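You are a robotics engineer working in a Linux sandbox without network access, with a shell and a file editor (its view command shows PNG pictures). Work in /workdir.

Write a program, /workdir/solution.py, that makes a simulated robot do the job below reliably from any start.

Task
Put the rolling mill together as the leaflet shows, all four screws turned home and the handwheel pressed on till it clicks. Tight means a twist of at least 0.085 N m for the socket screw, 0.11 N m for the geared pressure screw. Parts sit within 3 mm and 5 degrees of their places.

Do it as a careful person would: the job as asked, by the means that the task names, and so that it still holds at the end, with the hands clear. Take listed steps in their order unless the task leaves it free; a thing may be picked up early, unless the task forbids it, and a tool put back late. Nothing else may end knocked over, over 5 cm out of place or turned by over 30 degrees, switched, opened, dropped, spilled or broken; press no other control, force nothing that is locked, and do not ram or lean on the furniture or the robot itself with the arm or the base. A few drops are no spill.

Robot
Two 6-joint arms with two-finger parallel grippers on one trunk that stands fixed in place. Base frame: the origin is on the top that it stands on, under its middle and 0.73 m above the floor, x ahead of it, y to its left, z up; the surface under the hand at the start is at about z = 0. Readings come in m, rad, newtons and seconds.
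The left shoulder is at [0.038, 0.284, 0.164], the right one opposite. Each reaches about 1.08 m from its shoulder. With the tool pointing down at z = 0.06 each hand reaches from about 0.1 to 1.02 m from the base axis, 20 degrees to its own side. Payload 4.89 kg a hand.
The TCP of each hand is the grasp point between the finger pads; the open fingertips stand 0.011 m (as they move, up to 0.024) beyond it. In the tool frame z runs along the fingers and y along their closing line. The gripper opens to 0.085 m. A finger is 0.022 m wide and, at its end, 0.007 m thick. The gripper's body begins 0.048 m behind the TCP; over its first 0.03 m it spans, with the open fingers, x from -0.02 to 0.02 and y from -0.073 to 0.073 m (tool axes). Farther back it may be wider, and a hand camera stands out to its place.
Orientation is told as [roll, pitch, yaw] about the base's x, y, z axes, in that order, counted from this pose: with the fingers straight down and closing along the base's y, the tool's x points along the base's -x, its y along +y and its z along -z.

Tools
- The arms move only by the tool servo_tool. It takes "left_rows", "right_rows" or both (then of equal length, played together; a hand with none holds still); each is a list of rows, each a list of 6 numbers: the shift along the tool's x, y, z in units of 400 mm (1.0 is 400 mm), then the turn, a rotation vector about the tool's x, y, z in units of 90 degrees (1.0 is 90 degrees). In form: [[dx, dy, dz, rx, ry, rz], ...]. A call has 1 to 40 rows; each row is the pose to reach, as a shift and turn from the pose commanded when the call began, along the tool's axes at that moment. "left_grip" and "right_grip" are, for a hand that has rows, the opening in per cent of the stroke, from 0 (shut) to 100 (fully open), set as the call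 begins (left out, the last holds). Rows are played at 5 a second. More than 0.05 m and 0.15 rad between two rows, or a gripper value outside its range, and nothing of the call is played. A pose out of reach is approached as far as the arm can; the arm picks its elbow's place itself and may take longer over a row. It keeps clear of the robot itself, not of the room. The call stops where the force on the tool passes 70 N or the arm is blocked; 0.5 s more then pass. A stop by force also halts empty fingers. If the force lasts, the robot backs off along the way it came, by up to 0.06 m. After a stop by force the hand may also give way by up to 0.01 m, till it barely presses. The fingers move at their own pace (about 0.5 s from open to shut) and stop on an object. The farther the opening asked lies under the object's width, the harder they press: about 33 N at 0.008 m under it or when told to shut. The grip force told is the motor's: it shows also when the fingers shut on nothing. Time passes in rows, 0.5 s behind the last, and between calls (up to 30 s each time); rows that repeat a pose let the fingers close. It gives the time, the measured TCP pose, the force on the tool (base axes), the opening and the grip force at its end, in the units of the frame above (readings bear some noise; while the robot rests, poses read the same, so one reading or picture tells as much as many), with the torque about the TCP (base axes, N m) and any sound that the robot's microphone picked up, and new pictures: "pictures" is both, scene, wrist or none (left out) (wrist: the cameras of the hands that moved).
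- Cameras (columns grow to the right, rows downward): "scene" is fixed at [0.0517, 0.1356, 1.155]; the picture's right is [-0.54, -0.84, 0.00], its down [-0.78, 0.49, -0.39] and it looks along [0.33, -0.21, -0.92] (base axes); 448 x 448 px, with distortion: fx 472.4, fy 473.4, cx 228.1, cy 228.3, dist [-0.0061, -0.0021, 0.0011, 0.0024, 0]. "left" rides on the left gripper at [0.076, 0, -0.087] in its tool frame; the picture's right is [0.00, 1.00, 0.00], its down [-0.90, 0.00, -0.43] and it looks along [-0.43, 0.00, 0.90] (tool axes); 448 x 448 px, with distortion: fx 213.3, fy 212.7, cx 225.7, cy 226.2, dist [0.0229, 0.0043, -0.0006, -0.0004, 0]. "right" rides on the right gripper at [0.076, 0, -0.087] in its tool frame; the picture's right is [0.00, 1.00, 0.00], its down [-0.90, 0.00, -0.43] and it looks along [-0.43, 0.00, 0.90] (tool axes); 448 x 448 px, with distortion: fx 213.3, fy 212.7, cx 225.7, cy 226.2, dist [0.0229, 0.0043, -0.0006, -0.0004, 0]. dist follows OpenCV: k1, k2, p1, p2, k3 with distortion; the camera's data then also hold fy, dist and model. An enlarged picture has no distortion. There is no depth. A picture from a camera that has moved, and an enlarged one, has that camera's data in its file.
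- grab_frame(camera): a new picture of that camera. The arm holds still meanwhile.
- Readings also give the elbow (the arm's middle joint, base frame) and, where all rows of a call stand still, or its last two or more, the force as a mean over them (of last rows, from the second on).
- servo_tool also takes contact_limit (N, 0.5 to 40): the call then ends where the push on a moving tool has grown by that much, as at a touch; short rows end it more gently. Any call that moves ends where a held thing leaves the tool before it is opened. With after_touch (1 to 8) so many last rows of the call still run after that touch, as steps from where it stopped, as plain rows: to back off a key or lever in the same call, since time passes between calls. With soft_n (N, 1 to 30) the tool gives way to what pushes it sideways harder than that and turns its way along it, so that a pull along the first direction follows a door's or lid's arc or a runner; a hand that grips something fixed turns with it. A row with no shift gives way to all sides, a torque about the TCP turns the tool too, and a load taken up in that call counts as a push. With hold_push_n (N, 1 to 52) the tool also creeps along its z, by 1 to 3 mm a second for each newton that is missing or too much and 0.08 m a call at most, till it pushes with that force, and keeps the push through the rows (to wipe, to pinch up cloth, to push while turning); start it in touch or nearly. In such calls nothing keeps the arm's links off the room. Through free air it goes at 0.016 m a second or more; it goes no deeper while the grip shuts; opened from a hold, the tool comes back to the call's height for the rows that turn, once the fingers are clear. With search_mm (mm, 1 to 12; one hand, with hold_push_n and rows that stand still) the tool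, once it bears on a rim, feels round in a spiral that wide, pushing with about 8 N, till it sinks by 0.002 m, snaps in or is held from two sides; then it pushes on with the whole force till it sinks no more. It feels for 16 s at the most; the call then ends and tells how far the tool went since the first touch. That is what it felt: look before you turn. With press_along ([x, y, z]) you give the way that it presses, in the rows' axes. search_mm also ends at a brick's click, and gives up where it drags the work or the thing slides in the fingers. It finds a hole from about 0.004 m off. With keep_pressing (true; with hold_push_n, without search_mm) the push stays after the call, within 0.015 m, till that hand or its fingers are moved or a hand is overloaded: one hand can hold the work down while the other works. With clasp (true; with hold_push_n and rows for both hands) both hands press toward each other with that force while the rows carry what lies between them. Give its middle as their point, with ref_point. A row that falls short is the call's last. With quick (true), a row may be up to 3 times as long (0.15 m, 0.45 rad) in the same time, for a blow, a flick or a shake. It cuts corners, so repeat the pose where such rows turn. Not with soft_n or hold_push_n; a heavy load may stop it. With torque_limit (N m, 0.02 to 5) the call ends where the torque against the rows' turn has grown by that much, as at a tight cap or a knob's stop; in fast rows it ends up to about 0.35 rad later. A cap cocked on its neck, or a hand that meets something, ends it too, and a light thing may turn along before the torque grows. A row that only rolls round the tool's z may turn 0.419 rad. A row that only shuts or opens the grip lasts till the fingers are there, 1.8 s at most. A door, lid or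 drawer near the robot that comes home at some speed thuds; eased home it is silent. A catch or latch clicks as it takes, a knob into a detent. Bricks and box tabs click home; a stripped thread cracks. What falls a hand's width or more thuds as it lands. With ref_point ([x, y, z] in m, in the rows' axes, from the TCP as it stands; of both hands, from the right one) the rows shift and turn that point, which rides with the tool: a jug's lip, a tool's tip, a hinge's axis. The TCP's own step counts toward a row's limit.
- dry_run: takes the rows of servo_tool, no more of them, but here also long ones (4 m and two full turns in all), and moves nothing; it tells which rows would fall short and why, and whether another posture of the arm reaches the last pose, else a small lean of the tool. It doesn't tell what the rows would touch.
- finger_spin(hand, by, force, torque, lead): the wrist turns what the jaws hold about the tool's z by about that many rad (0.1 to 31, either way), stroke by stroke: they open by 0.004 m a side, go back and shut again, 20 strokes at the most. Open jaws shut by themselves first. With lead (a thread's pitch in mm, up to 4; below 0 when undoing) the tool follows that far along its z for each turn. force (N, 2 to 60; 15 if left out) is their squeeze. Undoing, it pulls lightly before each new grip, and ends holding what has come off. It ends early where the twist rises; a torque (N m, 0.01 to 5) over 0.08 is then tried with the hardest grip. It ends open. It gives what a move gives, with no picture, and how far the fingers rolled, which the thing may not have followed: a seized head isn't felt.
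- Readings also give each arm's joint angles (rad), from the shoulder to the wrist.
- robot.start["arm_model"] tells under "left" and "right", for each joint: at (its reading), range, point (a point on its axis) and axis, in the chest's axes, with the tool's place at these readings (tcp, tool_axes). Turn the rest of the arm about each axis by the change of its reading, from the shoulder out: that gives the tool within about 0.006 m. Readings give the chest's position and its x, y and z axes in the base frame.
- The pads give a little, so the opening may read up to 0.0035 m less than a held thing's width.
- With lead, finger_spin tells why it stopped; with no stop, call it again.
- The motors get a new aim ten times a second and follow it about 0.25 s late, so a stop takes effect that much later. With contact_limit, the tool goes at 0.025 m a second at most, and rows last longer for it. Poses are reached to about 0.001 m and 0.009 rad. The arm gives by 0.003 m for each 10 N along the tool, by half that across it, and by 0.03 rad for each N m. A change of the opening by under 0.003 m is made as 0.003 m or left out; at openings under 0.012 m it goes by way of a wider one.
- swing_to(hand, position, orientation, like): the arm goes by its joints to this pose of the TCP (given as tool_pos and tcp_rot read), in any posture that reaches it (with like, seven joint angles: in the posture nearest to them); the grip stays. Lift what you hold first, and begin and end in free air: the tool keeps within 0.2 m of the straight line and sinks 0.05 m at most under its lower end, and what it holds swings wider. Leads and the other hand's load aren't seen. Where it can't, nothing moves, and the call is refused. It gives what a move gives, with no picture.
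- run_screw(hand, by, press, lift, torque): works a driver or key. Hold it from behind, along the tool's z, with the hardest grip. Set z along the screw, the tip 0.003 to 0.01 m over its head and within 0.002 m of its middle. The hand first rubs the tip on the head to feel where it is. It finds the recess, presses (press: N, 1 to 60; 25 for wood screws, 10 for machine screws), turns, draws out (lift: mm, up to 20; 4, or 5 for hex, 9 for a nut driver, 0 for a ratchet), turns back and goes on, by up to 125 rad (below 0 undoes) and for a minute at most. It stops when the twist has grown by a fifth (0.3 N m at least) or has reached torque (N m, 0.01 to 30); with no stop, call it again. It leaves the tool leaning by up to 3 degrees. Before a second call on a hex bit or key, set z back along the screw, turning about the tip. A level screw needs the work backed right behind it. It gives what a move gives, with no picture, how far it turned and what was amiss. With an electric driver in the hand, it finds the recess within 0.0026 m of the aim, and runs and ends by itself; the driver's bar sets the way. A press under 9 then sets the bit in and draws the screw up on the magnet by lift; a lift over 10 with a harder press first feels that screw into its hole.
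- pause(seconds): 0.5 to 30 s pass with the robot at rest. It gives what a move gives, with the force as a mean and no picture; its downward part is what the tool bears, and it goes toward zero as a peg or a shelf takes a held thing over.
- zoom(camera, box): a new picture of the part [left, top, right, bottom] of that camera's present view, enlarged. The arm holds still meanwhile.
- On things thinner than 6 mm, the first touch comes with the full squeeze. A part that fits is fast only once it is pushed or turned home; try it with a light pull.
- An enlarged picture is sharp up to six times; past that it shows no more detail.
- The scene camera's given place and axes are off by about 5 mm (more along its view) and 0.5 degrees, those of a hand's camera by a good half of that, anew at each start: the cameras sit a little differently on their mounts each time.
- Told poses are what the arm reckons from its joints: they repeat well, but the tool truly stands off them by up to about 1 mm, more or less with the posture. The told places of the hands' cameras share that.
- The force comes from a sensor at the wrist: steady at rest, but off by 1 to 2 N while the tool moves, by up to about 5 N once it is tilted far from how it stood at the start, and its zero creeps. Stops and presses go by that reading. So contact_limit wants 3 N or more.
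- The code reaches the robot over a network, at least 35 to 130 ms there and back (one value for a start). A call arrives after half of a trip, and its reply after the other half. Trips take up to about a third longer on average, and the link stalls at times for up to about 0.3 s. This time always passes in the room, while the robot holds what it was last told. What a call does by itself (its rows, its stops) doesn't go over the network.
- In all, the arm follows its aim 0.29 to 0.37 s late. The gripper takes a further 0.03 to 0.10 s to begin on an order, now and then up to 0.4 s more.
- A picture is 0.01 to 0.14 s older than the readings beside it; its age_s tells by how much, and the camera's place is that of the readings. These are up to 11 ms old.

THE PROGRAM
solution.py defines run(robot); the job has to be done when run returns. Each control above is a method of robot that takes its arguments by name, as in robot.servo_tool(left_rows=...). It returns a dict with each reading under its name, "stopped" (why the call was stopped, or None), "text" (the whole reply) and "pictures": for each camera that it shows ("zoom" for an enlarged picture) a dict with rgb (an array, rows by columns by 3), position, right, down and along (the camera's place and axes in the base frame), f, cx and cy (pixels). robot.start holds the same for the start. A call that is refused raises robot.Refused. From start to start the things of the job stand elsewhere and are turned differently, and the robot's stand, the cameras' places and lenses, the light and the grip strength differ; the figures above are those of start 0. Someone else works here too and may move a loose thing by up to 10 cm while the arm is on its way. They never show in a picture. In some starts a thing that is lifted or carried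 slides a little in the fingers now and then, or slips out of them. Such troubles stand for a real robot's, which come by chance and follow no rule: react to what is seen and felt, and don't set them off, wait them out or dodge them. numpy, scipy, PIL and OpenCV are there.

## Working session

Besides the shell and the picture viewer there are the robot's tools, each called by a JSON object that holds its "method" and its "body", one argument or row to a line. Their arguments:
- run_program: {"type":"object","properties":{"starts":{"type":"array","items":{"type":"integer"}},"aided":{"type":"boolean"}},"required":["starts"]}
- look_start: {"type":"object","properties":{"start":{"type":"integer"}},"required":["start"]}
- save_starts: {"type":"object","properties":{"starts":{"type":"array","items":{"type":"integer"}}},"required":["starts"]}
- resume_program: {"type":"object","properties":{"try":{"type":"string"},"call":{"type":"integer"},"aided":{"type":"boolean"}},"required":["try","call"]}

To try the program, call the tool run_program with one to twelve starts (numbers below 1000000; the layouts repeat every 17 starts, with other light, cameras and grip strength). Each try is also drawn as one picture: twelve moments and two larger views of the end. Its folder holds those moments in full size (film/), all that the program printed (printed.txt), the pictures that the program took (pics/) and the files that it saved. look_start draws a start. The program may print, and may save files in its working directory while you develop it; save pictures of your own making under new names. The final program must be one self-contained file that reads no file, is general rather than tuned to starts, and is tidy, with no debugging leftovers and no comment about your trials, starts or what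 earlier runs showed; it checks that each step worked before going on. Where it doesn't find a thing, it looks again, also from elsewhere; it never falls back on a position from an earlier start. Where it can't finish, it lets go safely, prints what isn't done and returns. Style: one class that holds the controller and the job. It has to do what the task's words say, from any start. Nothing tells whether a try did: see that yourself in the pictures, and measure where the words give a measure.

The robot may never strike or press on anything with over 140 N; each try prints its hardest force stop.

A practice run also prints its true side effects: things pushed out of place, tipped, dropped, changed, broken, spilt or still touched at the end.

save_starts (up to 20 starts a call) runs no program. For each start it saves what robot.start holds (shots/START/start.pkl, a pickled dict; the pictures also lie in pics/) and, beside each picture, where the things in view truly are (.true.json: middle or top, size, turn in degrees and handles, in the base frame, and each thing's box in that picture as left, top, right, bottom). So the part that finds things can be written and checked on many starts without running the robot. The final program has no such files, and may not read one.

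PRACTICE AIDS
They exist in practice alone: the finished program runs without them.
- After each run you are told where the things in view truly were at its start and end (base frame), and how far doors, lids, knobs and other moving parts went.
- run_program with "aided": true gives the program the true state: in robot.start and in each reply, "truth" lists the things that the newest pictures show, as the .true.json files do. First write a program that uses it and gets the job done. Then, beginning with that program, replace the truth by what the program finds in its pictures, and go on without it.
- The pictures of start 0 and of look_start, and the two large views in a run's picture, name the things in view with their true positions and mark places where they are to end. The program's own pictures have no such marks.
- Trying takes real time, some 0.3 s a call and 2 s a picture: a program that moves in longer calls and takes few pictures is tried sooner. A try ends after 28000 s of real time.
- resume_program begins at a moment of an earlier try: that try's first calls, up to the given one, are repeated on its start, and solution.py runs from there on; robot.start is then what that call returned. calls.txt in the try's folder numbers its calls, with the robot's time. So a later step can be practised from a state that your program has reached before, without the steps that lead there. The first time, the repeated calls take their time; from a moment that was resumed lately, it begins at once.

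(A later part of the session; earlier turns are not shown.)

```bash
cd /workdir && cat src/40_posing.py src/50_control.py src/60_look.py
```

```text
# ---------------------------------------------------------------- telling how a thing lies

OUTLINE, MARGIN = 20, 28


def spread_turns(count):
    """Turns that are spread evenly over all there are."""
    k = np.arange(count) + 0.5
    a, b, r, s = 2 * PI * k / np.sqrt(2), 2 * PI * k / 1.53375117, np.sqrt(k / count), np.sqrt(1 - k / count)
    return Rotation.from_quat(np.c_[r * np.sin(a), r * np.cos(a), s * np.sin(b), s * np.cos(b)]).as_matrix()


TURNS = spread_turns(4000)
SIDES = spread_turns(300)[:, 2]


def any_turns(part_kind):
    """All the ways that a thing can be turned, its symmetries aside."""
    return TURNS[np.einsum("nij,sji->ns", TURNS, np.array(part_kind.symmetries)[:, :3, :3]).argmax(1) == 0]


def resting_turns(part_kind, rest):
    return [(turn("z", yaw) @ rest)[:3, :3] for yaw in np.arange(0, 2 * PI / rest_symmetry(part_kind, rest) - 0.01, PI / 12)]


def lattice(part_kind, centre, halves, finest=0.0):
    """Places in a box, close enough together to look for this kind at each."""
    step = max(part_kind.radius / 10, finest)
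    ticks = [np.arange(-int(half / step), int(half / step) + 1) * step for half in halves]
    return centre + np.stack(np.meshgrid(*ticks), -1).reshape(-1, 3)


@functools.cache
def sketch(name, side):
    """Some of a kind's edge points that show from this side, their edges' directions, and points within it."""
    part_kind = KINDS[name]
    shape, normal = part_kind.shape, part_kind.shape.n1 + part_kind.shape.n2
    f1, f2 = shape.n1 @ SIDES[side] > 0, shape.n2 @ SIDES[side] > 0
    seen = np.flatnonzero(np.where(shape.sharp, f1 | f2, f1 != f2))
    seen = seen[~hidden(shape.solids, (shape.points + 0.06 * MM * normal)[seen], part_kind.centre + SIDES[side])]
    length = np.cumsum(shape.size[seen] * norm(np.cross(shape.along[seen], SIDES[side]), axis=1))
    seen = seen[np.searchsorted(length, (np.arange(72) + 0.5) / 72 * length[-1])]
    inward = -normal[seen] / norm(normal[seen], axis=1)[:, None] * 0.1 * part_kind.radius
    points = shape.points[seen] - part_kind.centre
    return np.vstack([points, (points + inward)[::2]]), shape.along[seen]


def clues(part_kind, pic, centre, shade, known):
    """Notes, at a scale that suits the kind, where unexplained edges run each of eight ways and where its material shows."""
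    pic.scale = min(1.0, OUTLINE * norm(pic.pose[:3, 3] - centre) / (part_kind.radius * pic.f))
    small = Record(rgb=cv2.resize(pic.rgb, None, fx=pic.scale, fy=pic.scale, interpolation=cv2.INTER_AREA))
    tones = cv2.resize(pic.tones, small.rgb.shape[1::-1], interpolation=cv2.INTER_AREA)
    right, down = (cv2.Sobel(tones, cv2.CV_32F, *order, scale=1 / 8) for order in ((1, 0), (0, 1)))
    slopes = np.array([norm(down * np.cos(a) - right * np.sin(a), axis=2) for a in np.arange(8) * PI / 8], np.float32)
    edges = (slopes - np.roll(slopes, 4, 0)).clip(0) ** 2
    edges /= edges + 0.03 ** 2
    explained = np.zeros_like(edges)
    for thing in known:
        shape, seen = thing.kind.shape, showing(thing.kind.shape, thing.pose, pic)
        a, b = (project(pic, apply(thing.pose, shape.points[seen] + s * MM * shape.along[seen])) * pic.scale for s in (-1.3, 1.3))
        for start, end, way in zip(np.int32(a), np.int32(b), bearing(b - a)):
            for k in (way - 1, way, way + 1):
                cv2.line(explained[k % 8], start.tolist(), end.tolist(), 0.85, 3)
    edges = np.array([cv2.GaussianBlur(cv2.dilate(e, np.ones((3, 3))), (0, 0), 0.8) for e in edges * (1 - explained)])
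    edges -= 0.6 * cv2.GaussianBlur(edges.mean(0), (0, 0), 4)
    sort_tones(small, shade, 0.5)
    material = np.max([small.looks[tone] for tone in part_kind.tones], axis=0)
    taken = silhouette([([s for s in t.kind.solids if s.tone in MISTAKEN_FOR[part_kind.tones[0]]], t.pose) for t in known], pic)
    free = (1 - silhouette(pic.own, pic)) * (True if pic.free is None else pic.free)
    taken, free = (cv2.resize(np.float32(mask), small.rgb.shape[1::-1]) for mask in (taken, free))
    pic.clues = np.vstack([edges, [(material - 0.4) * (1 - 0.7 * taken)]]) * free


def bearing(along):
    """Which of eight ways lines in a picture run."""
    return np.round(np.arctan2(along[:, 1], along[:, 0]) * 8 / PI).astype(int) % 8


def likely_poses(part_kind, pics, turns, places):
    """For each turn and each patch of places, how well the thing fits the pictures' clues at best, and its pose there."""
    found, patches = [], ((places - places.min(0)) // 0.07) @ [1, 50, 2500]
    for patch in np.unique(patches):
        spots, views = places[patches == patch], []
        for pic in pics:
            xy = np.int32(project(pic, spots) * pic.scale)
            corner, size = xy.min(0), np.ptp(xy, axis=0) + 1
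            move = np.float32([[1, 0, MARGIN - corner[0]], [0, 1, MARGIN - corner[1]]])
            window = np.array([cv2.warpAffine(layer, move, (size + 2 * MARGIN).tolist()) for layer in pic.clues])
            views.append((np.lib.stride_tricks.sliding_window_view(window, size[::-1], (1, 2)), (xy - corner) @ [1, size[0]],
                          (project(pic, spots.mean(0) + MM * np.eye(3)) - project(pic, spots.mean(0))) * pic.scale / MM,
                          pic.pose[:3, 3] - spots.mean(0)))
        for rotation in turns:
            scores = 0.0
            for windows, index, slope, eye in views:
                points, along = sketch(part_kind.name, np.argmax(SIDES @ (eye @ rotation)))
                x, y = np.int32(points @ rotation.T @ slope + MARGIN + 0.5).clip(0, 2 * MARGIN).T
                layers = np.r_[bearing(along @ rotation.T @ slope), np.full(len(points) - len(along), 8)]
                scores = scores + windows[layers, y, x].mean(0).ravel()[index]
            pose = shift(*spots[scores.argmax()] - rotation @ part_kind.centre)
            pose[:3, :3] = rotation
            found.append((scores.max() / len(pics), pose))
    return found


def best_apart(part_kind, scored, count, least_apart):
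    """The best few of the scored poses that differ from one another."""
    kept = []
    for score, pose in sorted(scored, key=lambda s: -s[0])[:30 * count]:
        if len(kept) < count and all(difference(part_kind, pose, other) > least_apart for _, other in kept):
            kept.append((score, pose))
    return kept


def sharpened(part_kind, pics, pose):
    """A likely pose made more exact by trying small turns and shifts of it."""
    for step in (0.12, 0.08, 0.04):
        turns = [twist([0, 0, 0, *axis * step])[:3, :3] @ pose[:3, :3] for axis in (0 * X, X, -X, Y, -Y, Z, -Z)]
        places = lattice(part_kind, apply(pose, part_kind.centre), [0.11 * part_kind.radius] * 3)
        score, pose = max(likely_poses(part_kind, pics, turns, places), key=lambda s: s[0])
    return score, pose
# ---------------------------------------------------------------- the controller and the job

OTHER = dict(zip(HANDS, reversed(HANDS)))
PARKING = {hand: [upright(x, y * side, 0.45) for x, y in ((0.38, 0.6), (0.22, 0.8), (-0.05, 0.78))]
           for hand, side in zip(HANDS, (1, -1))}
PARKED = {hand: [limbs(hand, joints(hand, place)) for place in PARKING[hand]] for hand in HANDS}
OVERVIEWS = ([(0.5, -0.62), (0.28, -0.85), (0.33, -0.38), (0.25, -0.08), (0.5, -0.15), (0.5, 0.2), (0.3, 0.22)],
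             [(0.42, 0.35), (0.25, 0.05), (0.55, 0.05), (0.4, -0.25), (0.55, -0.38), (0.3, -0.62), (0.48, -0.85)])
STAND_OFF = 0.1
SURE = 0.45
DABS = 1.4 * MM * np.array(sorted(itertools.product(range(-2, 3), range(-1, 2)), key=lambda d: np.hypot(d[0], 1.8 * d[1])))[:11]


class RollingMill:
    """Finds the parts of the rolling mill and puts it together. A step that goes wrong raises RuntimeError."""

    def __init__(self, robot):
        self.robot = robot
        self.readings = dict(robot.start)
        self.cameras = {}
        for hand in HANDS:
            pic = picture(robot.start["pictures"][hand])
            self.cameras[hand] = Record(mount=inv(self.tool(hand)) @ pic.told, f=pic.f, centre=pic.centre,
                                        error=np.eye(4), frame=None, shade=None)
        self.aims = {hand: self.tool(hand) for hand in HANDS}
        self.things = []
        self.frame = self.bare = self.outline = None
        self.table, self.wall = 0.0, np.inf
        self.held, self.clicked = None, False
        self.barred, self.doubts = {hand: [] for hand in HANDS}, collections.Counter()

    # ------------------------------------------------------------ moving

    def call(self, control, **arguments):
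        reply = getattr(self.robot, control)(**arguments)
        self.readings.update(reply)
        self.clicked |= any(sound in str(reply.get("heard")) for sound in ("click", "snap"))
        return reply

    def tool(self, hand):
        pose = shift(*self.readings[hand + "_tool_pos"])
        pose[:3, :3] = Rotation.from_euler("xyz", self.readings[hand + "_tcp_rot"]).as_matrix()
        return pose @ DOWN

    def angles(self, hand):
        return np.delete(self.readings[hand + "_joint angles"], 2)

    def width(self, hand):
        return self.readings[hand + "_width"] / MM

    def force(self, hand):
        return np.array(self.readings[hand + "_ft_force"])

    def rows(self, hand, poses):
        back, rows = inv(self.aims[hand]), [np.zeros(6)]
        for pose in poses:
            row = untwist(back @ pose)
            other_way = row[3:] * (1 - 2 * PI / max(norm(row[3:]), 1e-9))
            row[3:] = min(row[3:], other_way, key=lambda r: norm(r - rows[-1][3:]) + 9 * (norm(row[3:]) < 1e-6) * norm(r))
            rows.append(row)
        return {hand + "_rows": (np.array(rows[1:]) / ROW_UNITS).tolist()}

    def play(self, hand, poses, **options):
        """Goes through the poses; tells whether it got through without a stop."""
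        for first in range(0, len(poses), 18):
            batch = poses[first:first + 18]
            stopped = self.call("servo_tool", **self.rows(hand, batch), **options)["stopped"]
            aim, tool = batch[-1], self.tool(hand)
            if stopped:
                aim = min(spaced([self.aims[hand]] + batch, 0.0005, 0.005), key=lambda p: apart(p, tool))
            # The arm reaches its aim only to within its resolution, which is not worth correcting for.
            error = untwist(inv(aim) @ tool)
            self.aims[hand] = aim @ twist(error - 0.75 * error.clip(-RESOLUTION, RESOLUTION))
            self.check_hold(hand)
            if stopped or ("hold_push_n" not in options and (norm(error[:3]) > 0.005 or norm(error[3:]) > 0.02)):
                return False
        return True

    def check_hold(self, hand):
        if self.held and self.held.hand == hand:
            part, before, self.held.width = self.held.part, self.held.width, self.width(hand)
            part.pose = self.tool(hand) @ self.held.grip
            if self.held.width < 2.5:
                part.state, self.held = "lost", None
                raise RuntimeError(f"the {part.kind.name} slipped out")
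            if self.held.width < before - 5 and not self.held.taken.put:
                raise RuntimeError(f"the {part.kind.name} has turned in the fingers")

    def fingers(self, hand, width):
        self.call("servo_tool", **{hand + "_rows": [[0.0] * 6], hand + "_grip": float(np.clip(width / 0.85, 0, 100))})

    def glide(self, hand, goal, limit=None, stride=0.02):
        """A straight move, which ends at a push of limit newtons; tells whether it got there."""
        options = {"contact_limit": limit} if limit else {}
        return self.play(hand, spaced([self.aims[hand], goal], stride, 0.12), **options)

    def scenery(self, *left_out):
        left_out += (self.held.part,) if self.held else ()
        return gather([(TRUNK, np.eye(4))] + [(t.kind.bulk, t.pose) for t in self.things
                                              if t.state != "lost" and not any(t is o for o in left_out)])

    def clearance(self, world, hand, tool, width, load=(), enough=0.03, other_arm=None):
        """How far the arm, the gripper and its load keep from the things around; below zero if out of reach."""
        q = joints(hand, tool, 0.04)
        if q is None:
            return -1.0
        balls = limbs(hand, q)
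        spine = balls.spine
        arm = min(distances(world, spine).min(), spine[:, 2].min(), self.wall - spine[:, 0].max()) - ARM_RADIUS
        arm = min(arm, max(between(balls, other) for other in other_arm or PARKED[OTHER[hand]]) - 0.025)
        hand_alone = apply(tool, gripper(round(width)).points)
        if hand_alone[:, 2].min() < self.table - MM:
            return -1.0
        arm = min(arm, 3 * own_room(hand, balls, hand_alone[::3]), 3 * (distances(TRUNK, balls.centres[4:15], slice(3)).min() - 0.035))
        moving = gather([(gripper(round(width)), tool)] + [(bulk, tool @ grip) for bulk, grip in load])
        return min(arm, self.wall - moving.points[:, 0].max(), gap(moving, world, enough))

    def shortfall(self, hand, path):
        """Why the arm itself could not follow the path, or None."""
        poses = spaced([self.aims[hand]] + path, 0.1, 0.35)
        return self.robot.dry_run(**self.rows(hand, poses[:40])).get(f"{hand} hand would fall short")

    def route(self, hand, goal, then=()):
        """Legs of a way to the goal over everything on the table, or None."""
        start, world, width = self.aims[hand], self.scenery(), self.width(hand)
        load = [(self.held.part.kind.bulk, self.held.grip)] if self.held and self.held.hand == hand else []
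        outline = gather([(gripper(round(width)), np.eye(4))] + load).points
        other_arm = limbs(OTHER[hand], self.angles(OTHER[hand]))

        def room(pose):
            return self.clearance(world, hand, pose, width, load, other_arm=[other_arm])

        def clear(leg, most):
            need = max(min(most, room(leg[0]), room(leg[-1])) - 2 * MM, min(room(start), 0.0) - MM)
            return all(room(pose) > need for pose in spaced(leg, 0.02, 0.2))

        def exits(pose, height):
            """Clear ways up to the height: straight, slanting, or back along the fingers first."""
            outward = (pose[:3, 3] - apply(MIRROR[hand], SHOULDER)) * [1, 1, 0]
            ways = [(0, 0, 0), (0, 0.1, 0), (0.06, 0, 0), (0, 0.18, 0), (0, -0.1, 0), (0, 0, 0.2)]
            for back, out, ahead in ways if height else ways[:1]:
                first = pose @ shift(z=-back)
                rise = max(0.0, height - apply(first, outline)[:, 2].min())
                top = shift(*out * outward / norm(outward) + [ahead, 0, rise]) @ first
                if room(top) > (0.012 if 0 < height < 0.29 else -0.005) and clear([pose, first, top], 0.006):
                    yield [[pose, first], [first, top]]

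        side, halfway = MIRROR[hand][1, 1], (start[1, 3] + goal[1, 3]) / 2
        hubs = [[upright(0.42, halfway + 0.06 * side, 0.29)], [upright(0.45, 0.3 * side, 0.42)]]
        heights = ([0.0] * int(apart(start, goal) < 0.15) + [0.14, 0.21]) * bool(self.things) + [0.29]
        for choice, via, height in itertools.product(range(3), [[]] + hubs, heights if room(goal) > 0 else []):
            up, down = (list(itertools.islice(exits(pose, height), choice + 1)) for pose in (start, goal))
            if not up or not down or max(len(up), len(down)) <= choice:
                continue
            stops = [up[-1][-1][-1], *via, down[-1][-1][-1]]
            across = [sweep(hand, a, b) for a, b in zip(stops, stops[1:])]
            if all(across) and all(clear(leg, 0.02) for leg in across):
                legs = up[-1] + across + [leg[::-1] for leg in down[-1][::-1]]
                legs = [leg for leg in legs if apart(leg[0], leg[-1]) > 1e-5] or [[start, goal]]
                trouble = self.shortfall(hand, [pose for leg in legs for pose in leg] + list(then))
                if not trouble:
                    return legs
                if "no clear posture" in trouble:
                    break
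        return None

    def travel(self, hand, goal, then=()):
        """Takes the hand to the goal through free air, if there is a way, and the poses in then can follow."""
        if not any(goal is place for place in PARKING[hand]):
            self.make_way(hand, [goal, *then])
        for _ in range(3):
            legs = self.route(hand, goal, then)
            if legs is None:
                return False
            if self.play(hand, [p for leg in legs for p in spaced(leg, 0.044, 0.13) + [leg[-1]]][:-1]):
                return True
            if self.readings["stopped"]:
                raise RuntimeError(f"the {hand} arm was stopped on its way")
        return apart(self.tool(hand), goal) < 0.015

    def make_way(self, hand, poses):
        """Parks the other arm where it leaves this one room for the poses."""
        other = OTHER[hand]
        postures = [q for q in [self.angles(hand)] + [joints(hand, pose) for pose in poses] if q is not None]
        raised = joints(hand, shift(z=0.12) @ posture(hand, np.mean(postures[:2], axis=0))[0])
        needed = [limbs(hand, q) for q in postures + [raised] if q is not None]
        merits = [min([between(balls, parked) for balls in needed] + [0.06]) - 0.01 * apart(self.tool(other), place)
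                  for place, parked in zip(PARKING[other], PARKED[other])]
        place = PARKING[other][np.argmax(merits)]
        if apart(self.tool(other), place) > 0.03 and not self.travel(other, place) \
                and any(between(balls, limbs(other, self.angles(other))) < 0.04 for balls in needed[1:len(postures)]):
            self.travel(hand, PARKING[hand][0])
            self.travel(other, place)
    # ------------------------------------------------------------ looking

    def enlarge(self, hand, column, row, half):
        camera = self.cameras[hand]
        half = int(np.clip(half, 37, 224))
        column, row = (int(np.clip(v, half, 448 - half)) for v in (column, row))
        reply = self.robot.zoom(camera=hand, box=[column - half, row - half, column + half, row + half])
        pic = picture(reply["pictures"]["zoom"])
        pic.hand, pic.pose = hand, pic.told @ camera.error
        pic.own = [(jaws(self.width(hand), 2.0), self.tool(hand))]
        return pic

    def snap(self, hand, centre, radius):
        """An enlarged picture of what lies within radius of a point."""
        camera = self.cameras[hand]
        x, y, z = apply(inv(self.tool(hand) @ camera.mount), centre)
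        return self.enlarge(hand, *camera.centre + camera.f * np.array([x, y]) / z, camera.f * radius / z)

    def portrait(self, hand, thing, spare=0.012):
        return self.snap(hand, middle(thing), thing.kind.radius + spare)

    def cover(self, thing, pics):
        """Notes in each picture what may stand in front of the thing."""
        for pic in pics:
            eye, ray = pic.pose[:3, 3], middle(thing) - pic.pose[:3, 3]
            pic.covers = list(pic.own)
            for other in self.things:
                nearest = eye + ray * np.clip((middle(other) - eye) @ ray / (ray @ ray), 0, 1)
                if other is not thing and other.state != "lost" \
                        and norm(middle(other) - nearest) < other.kind.radius + thing.kind.radius:
                    pic.covers.append((other.kind.solids, other.pose))

    def match(self, thing, pics, sigma, reaches=(12, 6, 3), axes=np.eye(3), starts=(np.eye(4),)):
        """The thing's pose that fits the pictures best, and how well it does."""
        self.cover(thing, pics)
        poses = [fit(thing.kind.shape, thing.pose @ start, pics, sigma, reaches, axes) for start in starts]
        scores = [agreement(thing.kind.shape, pose, pics) for pose in poses]
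        return poses[int(np.argmax(scores))], max(scores)

    def set_frame(self, pose):
        """Takes the frame to stand at this pose, and the table to be as high as its foot."""
        for thing in self.things:
            thing.pose = pose @ thing.seat if thing.state == "mounted" else shift(z=pose[2, 3] - self.table) @ thing.pose
        self.frame.pose, self.table = pose, pose[2, 3]

    def calibrate(self, hand):
        """Finds how the hand's camera sits on its mount from views all round the frame."""
        camera, shape, pics = self.cameras[hand], self.frame.kind.shape, []
        sides = [[viewpoint(middle(self.frame), 0.28, yaw + aside, tilt) for aside in (0.0, 0.5, -0.5)]
                 for yaw, tilt in ((-1.6, 0.6), (0.0, 0.1), (0.0, 0.6), (1.6, 0.6), (2.6, 0.2), (-2.6, 0.5))]
        sides = [[view for view in views if joints(hand, view) is not None] for views in sides]
        for views in sorted(filter(None, sides), key=lambda views: joints(hand, views[0])[5]):
            if any(self.travel(hand, view) for view in views):
                pics.append(self.portrait(hand, self.frame, 0.0))
        # The frame stands on the same top as the robot, which settles what the views alone leave loose.
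        start, x, before = shift(z=-self.table) @ self.frame.pose, np.zeros(12), self.table
        sigma = np.array([0.005, 0.005, 0.00015, 0.003, 0.003, 0.03] + [0.003] * 3 + [0.006] * 3)
        for reach in (20, 12, 6, 3, 3) * bool(pics):
            self.cover(self.frame, pics)
            marks = list(filter(None, (edge_marks(shape, self.frame.pose, pic, reach) for pic in pics)))
            x = solve(marks, lambda v: [project(m.pic, apply(start @ twist(v[:6]), shape.points[m.seen]),
                                                m.pic.told @ twist(v[6:])) for m in marks],
                      sigma, np.geomspace(reach / 1.7, max(reach / 4, 0.9), 6), x)
            self.set_frame(start @ twist(x[:6]))
            for pic in pics:
                pic.pose = pic.told @ twist(x[6:])
        camera.error, camera.frame = twist(x[6:]), self.frame.pose
        for thing in self.things:
            if thing.source and thing.source.hand == hand and thing is not self.frame:
                pic, point = thing.source, middle(thing)
                truly = Record(f=pic.f, centre=pic.centre, pose=pic.camera @ camera.error @ inv(pic.camera) @ pic.pose)
                seen_at = on_plane(truly, project(pic, point - (self.table - before) * Z), point[2])
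                thing.pose, thing.source = shift(*seen_at - point) @ thing.pose, None

    def aim(self, hand):
        """Measures how the held part sits in the fingers, where it may have slid, and where the frame stands."""
        part, tool = self.held.part, self.tool(hand)
        pic, pads = self.portrait(hand, part, 0.008), tool @ at(0, 0, fingertip(self.held.width) - 6)
        reaches, axes = (24, 12, 6, 3), tool[:3, :3]
        pose, score = self.match(part, [pic], [0.003, 0.001, 0.002, 0.005, 0.06, 0.005], reaches, axes)
        if score < 0.55:
            slides = [at(*-axes[2] * [1, 0, 1] * way) @ turn("y", angle) for way in (0, 5, 10, 15, 20) for angle in (0, -0.2, 0.2, -0.4, 0.4)]
            starts = [inv(part.pose) @ pads @ slide @ inv(pads) @ part.pose for slide in slides + [turn("z", k / 8) for k in (-2, -1, 1, 2)]]
            slid, better = self.match(part, [pic], [0.003, 0.001, 0.003, 0.005, 0.06, 0.05], reaches, axes, starts)
            pose = slid if better > score + 0.08 else pose
        self.held.grip = inv(tool) @ pose
        self.set_frame(self.cameras[hand].frame)
        pic = self.snap(hand, apply(self.frame.pose, [0, 0, 0.1]), 0.085)
        self.set_frame(self.match(self.frame, [pic], [0.002, 0.002, 0.001, 0, 0, 0.003], (8, 4, 3))[0])
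```

```bash
cd /workdir && cat src/62_close.py src/65_survey.py
```

```text
    # ------------------------------------------------------------ looking closely at a loose part

    def in_sight(self, part, tool):
        """The share of the part that a hand's camera would see from this pose of the tool."""
        eye = Record(pose=shift(*apply(tool, CAMERA)), own=[])
        self.cover(part, [eye])
        points = apply(part.pose, part.kind.bulk.points[::len(part.kind.bulk.points) // 40 + 1]) + 0.002 * Z
        covered = [hidden(solids, apply(inv(pose), points), apply(inv(pose), eye.pose[:3, 3])) for solids, pose in eye.covers]
        return 1 - np.any(covered, axis=0).mean()

    def close_up(self, hand, part):
        """A close picture of a part; where the things next to it stand is measured from the same place."""
        near = [t for t in self.things if t is not part and t is not self.frame and t.state in ("loose", "fixed") and t.kind.tones
                and distances(t.kind.bulk, apply(inv(t.pose), [middle(part)])).min() < part.kind.radius + 0.05]
        wide = [self.snap(hand, middle(part), 0.16)] if near and part.state != "mounted" else []
        for other in sorted(near, key=lambda t: -t.kind.radius) if wide else ():
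            pose, score = self.match(other, wide, [0.005, 0.005, 0, 0, 0, 0.05], (12, 6, 3))
            if score > other.kind.fair:
                other.pose, other.source = pose, None
        return self.portrait(hand, part, 0.015)

    def side_view(self, hand, part, others):
        """A close picture of the part from another side than from the other poses of the tool."""
        def direction(tool):
            ray = apply(tool, CAMERA) - middle(part)
            return ray / norm(ray)

        near, options = joints(hand, others[-1] if others else self.tool(hand)), []
        for distance, yaw, tilt in itertools.product((0.2, 0.27, 0.35), np.arange(12) * PI / 6, (0.0, 0.3, 0.6, 0.85)):
            view = viewpoint(middle(part), distance + part.kind.radius / 2, yaw, tilt)
            q = joints(hand, view, 0.1)
            if q is not None:
                parallax = min([norm(direction(view) - direction(other)) for other in others] + [0.45])
                options.append((0.3 * norm(q - near) + 8 * (distance - parallax) + 5 * (1 - self.in_sight(part, view)), view))
        world = self.scenery()
        for _, view in sorted(options, key=lambda o: o[0]):
            if self.clearance(world, hand, view, self.width(hand)) > 0.015 and self.travel(hand, view):
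                return self.close_up(hand, part)
        raise RuntimeError(f"no close view of the {part.kind.name}")

    def look_round(self, hand, part, pics, planned=()):
        """Adds side views to the pictures till two, with the planned poses of the tool, show the part unhidden."""
        for _ in range(3):
            tools = [pic.own[0][1] for pic in pics] + list(planned)
            if sum(self.in_sight(part, tool) > 0.7 for tool in tools) < 2 and len(tools) < 5:
                pics.append(self.side_view(hand, part, tools))

    def laid_on(self, part, pose, pics):
        """The part fitted to close pictures near this pose and laid in a rest if it nearly is, with how well that fits."""
        part.pose = pose
        part.pose, score = self.match(part, pics, [0.005, 0.005, 0.003, 0.1, 0.1, 0.15], (24, 12, 6, 3), starts=phases(part.kind))
        evidence = [borne_out(part.kind.shape, part.pose, pics, counted_once)]
        flat = settled(part.kind, part.pose, self.support(middle(part)))
        if flat is not None:
            part.pose = flat
            part.pose, score = self.match(part, pics, [0.002, 0.002, 0.001, 0, 0, 0.03], (6, 3))
            evidence.append(borne_out(part.kind.shape, part.pose, pics, counted_once))
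        got, total = max(evidence)
        taken = any(norm(middle(twin) - middle(part)) < 0.5 * part.kind.radius
                    for twin in self.named(part.kind.name, "loose", "mounted") if twin is not part)
        sunk = distances(gather([(self.frame.kind.bulk, self.frame.pose)]), middle(part)[None]).min() < -3 * MM \
            or apply(part.pose, part.kind.bulk.points)[:, 2].min() < self.table - 4 * MM
        possible = not (taken or sunk)
        return Record(pose=part.pose, score=score * possible, merit=got * possible * (1 if flat is None else 1.05) - 0.25 * total)

    def try_guesses(self, part, pics, guesses, count, telling=None):
        """Fits from the likeliest of the guessed poses, which are first made more exact by the telling pictures."""
        return [self.laid_on(part, sharpened(part.kind, telling or pics, pose)[1], pics)
                for _, pose in best_apart(part.kind, guesses, count, 0.03)]

    def resting_guesses(self, part_kind, pics, centre, halves):
        """Likely poses of a part that lies in one of its rests round about a point."""
        guesses = []
        for rest in part_kind.rests:
            place = [*centre[:2], self.support(centre) + apply(rest, part_kind.centre)[2]]
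            guesses += likely_poses(part_kind, pics, resting_turns(part_kind, rest), lattice(part_kind, place, halves))
        return guesses

    def note_clues(self, hand, part, pics, centre):
        self.cover(part, pics)
        near = [t for t in self.things if t is not part and t.state != "lost" and t.kind.tones
                and norm(middle(t) - centre) < t.kind.radius + part.kind.radius + 0.1]
        for pic in pics:
            clues(part.kind, pic, centre, self.cameras[hand].shade, near)

    def examine(self, hand, part, pics):
        """Fits a loose part to close pictures in every way that it may lie; tells whether they show it there."""
        part_kind, supposed, centre = part.kind, part.pose, middle(part)
        self.note_clues(hand, part, pics, centre)
        guesses = likely_poses(part_kind, pics, [(spin @ supposed)[:3, :3] for spin in spins("z", 2)],
                               lattice(part_kind, centre, [0.016, 0.016, 0.002]))
        guesses += self.resting_guesses(part_kind, pics, centre, [0.016, 0.016, 0])
        fits = [self.laid_on(part, supposed, pics), *self.try_guesses(part, pics, guesses, 4)]
        if max(f.score for f in fits) < SURE:
            places = lattice(part_kind, centre, [0.016, 0.016, 0.012])
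            fits += self.try_guesses(part, pics, likely_poses(part_kind, pics, any_turns(part_kind), places), 5)
        best = max(fits, key=lambda f: f.merit)
        for pose in (best.pose @ flip for flip in part_kind.flips):
            if all(difference(part_kind, pose, f.pose) > 0.002 for f in fits):
                fits.append(self.laid_on(part, pose, pics))
        best = max(fits, key=lambda f: f.merit)
        if best.score < part_kind.fair:
            part.pose = supposed
            return False
        flat = settled(part_kind, best.pose, self.support(apply(best.pose, part_kind.centre)))
        part.pose = best.pose if flat is None else flat
        if self.in_sight(part, pics[-1].own[0][1]) > 0.8:
            part.pose = self.match(part, pics[-1:], [0.002, 0.002, 0, 0, 0, 0.03], (6, 3))[0]
        part.source = None
        return True

    def use(self, hand):
        """Goes by this hand's camera from now on."""
        if self.cameras[hand].frame is None:
            self.calibrate(hand)
        self.set_frame(self.cameras[hand].frame)

    def inspect(self, part):
        """Looks at where a part may be from two sides; tells whether it is there."""
        hand, pics = self.hand_for(middle(part)), []
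        self.use(hand)
        self.look_round(hand, part, pics)
        return self.examine(hand, part, pics)

    def reluctance(self, hand):
        """What speaks against a hand: that its camera is still to be measured, or keeps missing the part."""
        return 1.5 * (self.cameras[hand].frame is None) + 3 * max(0, self.doubts[hand] - 1)

    def hand_for(self, point):
        """The hand that is best placed to look at a point."""
        return min(HANDS, key=lambda hand: -point[1] * MIRROR[hand][1, 1] + 0.2 * self.reluctance(hand))

    # ------------------------------------------------------------ finding things

    def overview(self, x, y):
        """A picture of the table from high above this point, or None if the hand can't get there."""
        hand = HANDS[int(y < 0)]
        if not self.travel(hand, upright(x, y, 0.45)):
            return None
        if self.width(hand) < 80:
            self.fingers(hand, 85)
        tiles = [self.enlarge(hand, column, row, 70) for row in (70, 194) for column in (90, 224, 358)]
        for tile, arm in itertools.product(tiles, HANDS):
            tile.own += upper_arm(arm, self.tool(arm))
        return from_above(tiles)

    def add(self, part_kind, pose, state, source=None):
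        self.things.append(Record(kind=part_kind, pose=pose, state=state, source=source, seat=None, hand=None))
        return self.things[-1]

    def named(self, name, *states):
        return [t for t in self.things if t.kind.name == name and (not states or t.state in states)]

    def support(self, point):
        """The height of what a loose part lies on at this point."""
        for thing in self.named("board") + self.named("rest"):
            if within(thing.kind.solids[0], apply(inv(thing.pose), [point])[:, :2]):
                return self.table + 6 * MM
        return self.table

    def prepare(self, pics):
        """Sorts the overviews' pixels by material and notes which can show something that stands on the table."""
        shade = table_shade(pics)
        for pic in pics:
            sort_tones(pic, shade)
        for hand, camera in self.cameras.items():
            camera.shade = table_shade([pic for pic in pics if pic.hand == hand] or pics)
        if not self.things:
            self.bare = on_plan(pics, lambda pic: pic.looks["table"])
            self.outline = table_outline(self.bare)
            self.wall = np.sort(self.outline[:, 0])[2] - 0.004
        for pic in pics:
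            above_table = silhouette([([prism(self.outline / MM, 0, 60, "air")], np.eye(4))], pic)
            pic.region = cv2.dilate(above_table, np.ones((25, 25), np.uint8))

    def find(self, part_kind, pics, count, rests, support, hints=()):
        """Where the pictures show things of this kind that aren't known yet, the surest first."""
        for pic in pics:
            weigh_evidence(part_kind, pic, [t for t in self.things if t.state != "lost"])
        hints = [(1.0, pose, min(pics, key=lambda p: norm(p.pose[:3, 3] - pose[:3, 3]))) for pose in hints]
        hints += [(score, pose, pic) for pic in pics for score, pose in sightings(part_kind, pic, support, rests)]
        tried, rated, found = [], [], []
        for _, pose, source in sorted(hints, key=lambda hint: -hint[0]):
            if len(tried) < 8 * count and all(difference(part_kind, pose, other) > 0.025 for other in tried):
                tried.append(pose)
                rated.append(self.rate(Record(kind=part_kind, pose=pose, source=source), pics))
        for thing in sorted(rated, key=lambda t: -t.score):
            if all(norm(middle(thing) - middle(other)) > 0.7 * part_kind.radius for other in found):
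                found.append(thing)
        return found

    def rate(self, thing, pics):
        """Fits a sighted thing to its picture and scores how well the nearest pictures bear it out."""
        def shows(pic):
            column, row = project(pic, middle(thing)).astype(int)
            return 0 <= row < len(pic.free) and 0 <= column < len(pic.free[0]) and pic.free[row, column] \
                and not any(hidden(solids, apply(inv(pose), [middle(thing)]), apply(inv(pose), pic.pose[:3, 3]))[0]
                            for solids, pose in pic.covers)

        self.cover(thing, pics)
        views = sorted((p for p in pics if p is thing.source or shows(p)), key=lambda p: norm(p.pose[:3, 3] - middle(thing)))
        shape, scores = thing.kind.shape, []
        thing.pose = fit(shape, thing.pose, [thing.source], [0.003, 0.003, 0, 0, 0, 0.1], (5, 3))
        for pic in views[:3]:
            outline, there = stencil_match(thing.kind, thing.pose, pic, 2 + int(8 * pic.scale))
            there = fit(shape, there, [pic], [0.002, 0.002, 0, 0, 0, 0.02], (4, 3))
            scores += [outline, agreement(shape, there, [pic])]
        thing.score = np.sum(scores) / (len(scores) + 0.5)
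        return thing

    def enter(self, name, pics, count, least, state="loose", support=None, hints=()):
        """Adds those things of a kind to the known ones that the pictures show surely enough."""
        part_kind = KINDS[name]
        found = self.find(part_kind, pics, count, part_kind.rests[:part_kind.usual], support or self.support, hints)
        return [self.add(part_kind, t.pose, state, t.source) for t in found[:count] if t.score > least]

    def take_stock(self, pics, least):
        """Finds the table, the things on it and the parts of the mill in the overviews."""
        self.things = []
        self.prepare(pics)
        no_paper = np.maximum(self.bare, on_plan(pics, lambda pic: pic.looks["wood"]))
        for pose in leaflet_places(on_plan(pics, lambda pic: 1) * (1 - 2 * no_paper)):
            sheet = self.add(KINDS["leaflet"], pose, "fixed")
            sheet.pose = self.match(sheet, pics, [0.005, 0.005, 0, 0, 0, 0.03], (8, 4))[0]
        for name in ("frame", "board", "rest"):
            self.enter(name, pics, 1, least - 0.08, "fixed")
        rollers = self.enter("short roller", pics, 2, least, support=lambda point: self.table + 13 * MM)
        if len(rollers) == 2:
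            min(rollers, key=lambda t: emptiness(pics, apply(t.pose, -77 * MM * Y))).kind = KINDS["long roller"]
        for name in ("bridge", "guard"):
            self.enter(name, pics, 1, least)
        self.note_clutter(pics)
        in_holder = [board.pose @ at(0, 0, 53) @ s for board in self.named("board") for s in spins("z", 2)]
        self.enter("wheel", pics, 1, least - 0.12, hints=in_holder)
        for name in ("geared screw", "bearing", "saddle", "tee", "block", "socket screw"):
            self.enter(name, pics, NEEDED[name], least)

    def note_clutter(self, pics):
        known = [(t.kind.solids, t.pose) for t in self.things]
        in_view = on_plan(pics, lambda pic: 1 - silhouette(known, pic))
        on_table = cv2.fillConvexPoly(np.zeros_like(in_view), np.int32((self.outline - PLAN_CORNER) / CELL), 1.0)
        for pose, size in clutter_places(in_view * on_table * (1 - self.bare)):
            if distances(self.scenery(), pose[None, :3, 3]).min() > 0.05:
                self.add(clutter(*size), pose, "fixed")

    def trim_clutter(self):
        """Gives up the wide berth round things that have no part in the job, since a part may have rolled up to them."""
        for thing in self.named("clutter"):
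            thing.kind = thing.kind.trimmed

    def survey(self):
        """Looks the table over, and once more from other places if something is missing."""
        pics = []
        for places, least in zip(OVERVIEWS, (0.41, 0.3)):
            pics += filter(None, (self.overview(x, y) for x, y in places))
            self.take_stock(pics, least)
            if self.named("frame") and self.named("board") and all(len(self.named(n)) == c for n, c in NEEDED.items()):
                break
        if not self.named("frame"):
            raise RuntimeError("the mill's frame is not to be seen")
        self.frame = self.named("frame")[0]
        for name, count in NEEDED.items():
            for _ in range(count - len(self.named(name))):
                self.add(KINDS[name], self.frame.pose, "lost")

    def search_table(self, part, pics, ruled_out):
        """Goes to see where the overviews may show the part; tells whether it is at one of these places."""
        self.prepare(pics)
        for guess in self.find(part.kind, pics, 2, part.kind.rests, self.support, [part.pose])[:3]:
            if guess.score > 0.15 and all(norm(middle(guess) - place) > 0.012 for place in ruled_out):
                ruled_out.append(middle(guess))
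                part.pose, part.source = guess.pose, guess.source
                with contextlib.suppress(RuntimeError):
                    if self.inspect(part):
                        return True
        return False

    def search_mill(self, part):
        """Looks for the part on the mill and close by it, however it may lie; tells whether it is there."""
        centre, pics = apply(self.frame.pose, [0, 0.01, 0.06]), []
        hand, radius = self.hand_for(centre), part.kind.radius
        self.use(hand)
        for yaw, tilt in ((-1.6, 0.45), (0.0, 0.45), (1.6, 0.45), (2.6, 0.1)):
            if self.travel(hand, viewpoint(centre, 0.3, yaw, tilt)):
                pics.append(self.snap(hand, centre, 0.15))
        places = lattice(part.kind, centre + 0.03 * Z, [0.1, 0.13, 0.09], 0.004)
        world, thinnest = self.scenery(part), np.ptp(part.kind.bulk.points, axis=0).min() / 2
        room = np.minimum(np.concatenate([distances(world, some).min(0) for some in np.array_split(places, 100)]), places[:, 2])
        places, turns, fits = places[(room > 0.6 * thinnest) & (room < 0.8 * radius)], any_turns(part.kind), []
        self.note_clues(hand, part, pics, centre)
        for pair in itertools.combinations(pics, 2):
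            guesses = likely_poses(part.kind, pair, turns[::len(turns) // 700 + 1], places)
            fits += self.try_guesses(part, pics, guesses, 3, pair)
        for pic in pics:
            fits += self.try_guesses(part, pics, self.resting_guesses(part.kind, [pic], centre, [0.12, 0.15, 0]), 4, [pic])
        if part.seat is not None:
            fits.append(self.laid_on(part, shift(*self.way_in(part.kind) * part.kind.proud * MM) @ self.frame.pose @ part.seat, pics))
        for _, part.pose in best_apart(part.kind, [(f.merit, f.pose) for f in fits if f.score > 0.25], 2, 0.04):
            if self.inspect(part):
                return True
        return False

    def search(self, part):
        """Looks for a part that is no longer where it was: near there and on the mill first, then all over the table."""
        last, pics, ruled_out = part.pose, [], []
        x, y = np.clip(middle(part)[0] + 0.04, 0.27, 0.5), middle(part)[1]
        rounds = [[(x, y - 0.1), (x, y + 0.1)], *OVERVIEWS]
        rounds.insert(int(norm((middle(part) - middle(self.frame))[:2]) > 0.09), None)
        for places in rounds:
            pics += filter(None, (self.overview(*place) for place in places or ()))
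            if places is OVERVIEWS[-1]:
                self.trim_clutter()
            if self.search_table(part, pics, ruled_out) if places and pics else self.search_mill(part):
                part.state = "loose"
                return
            part.pose = last
        raise RuntimeError(f"the {part.kind.name} is not to be found")
```

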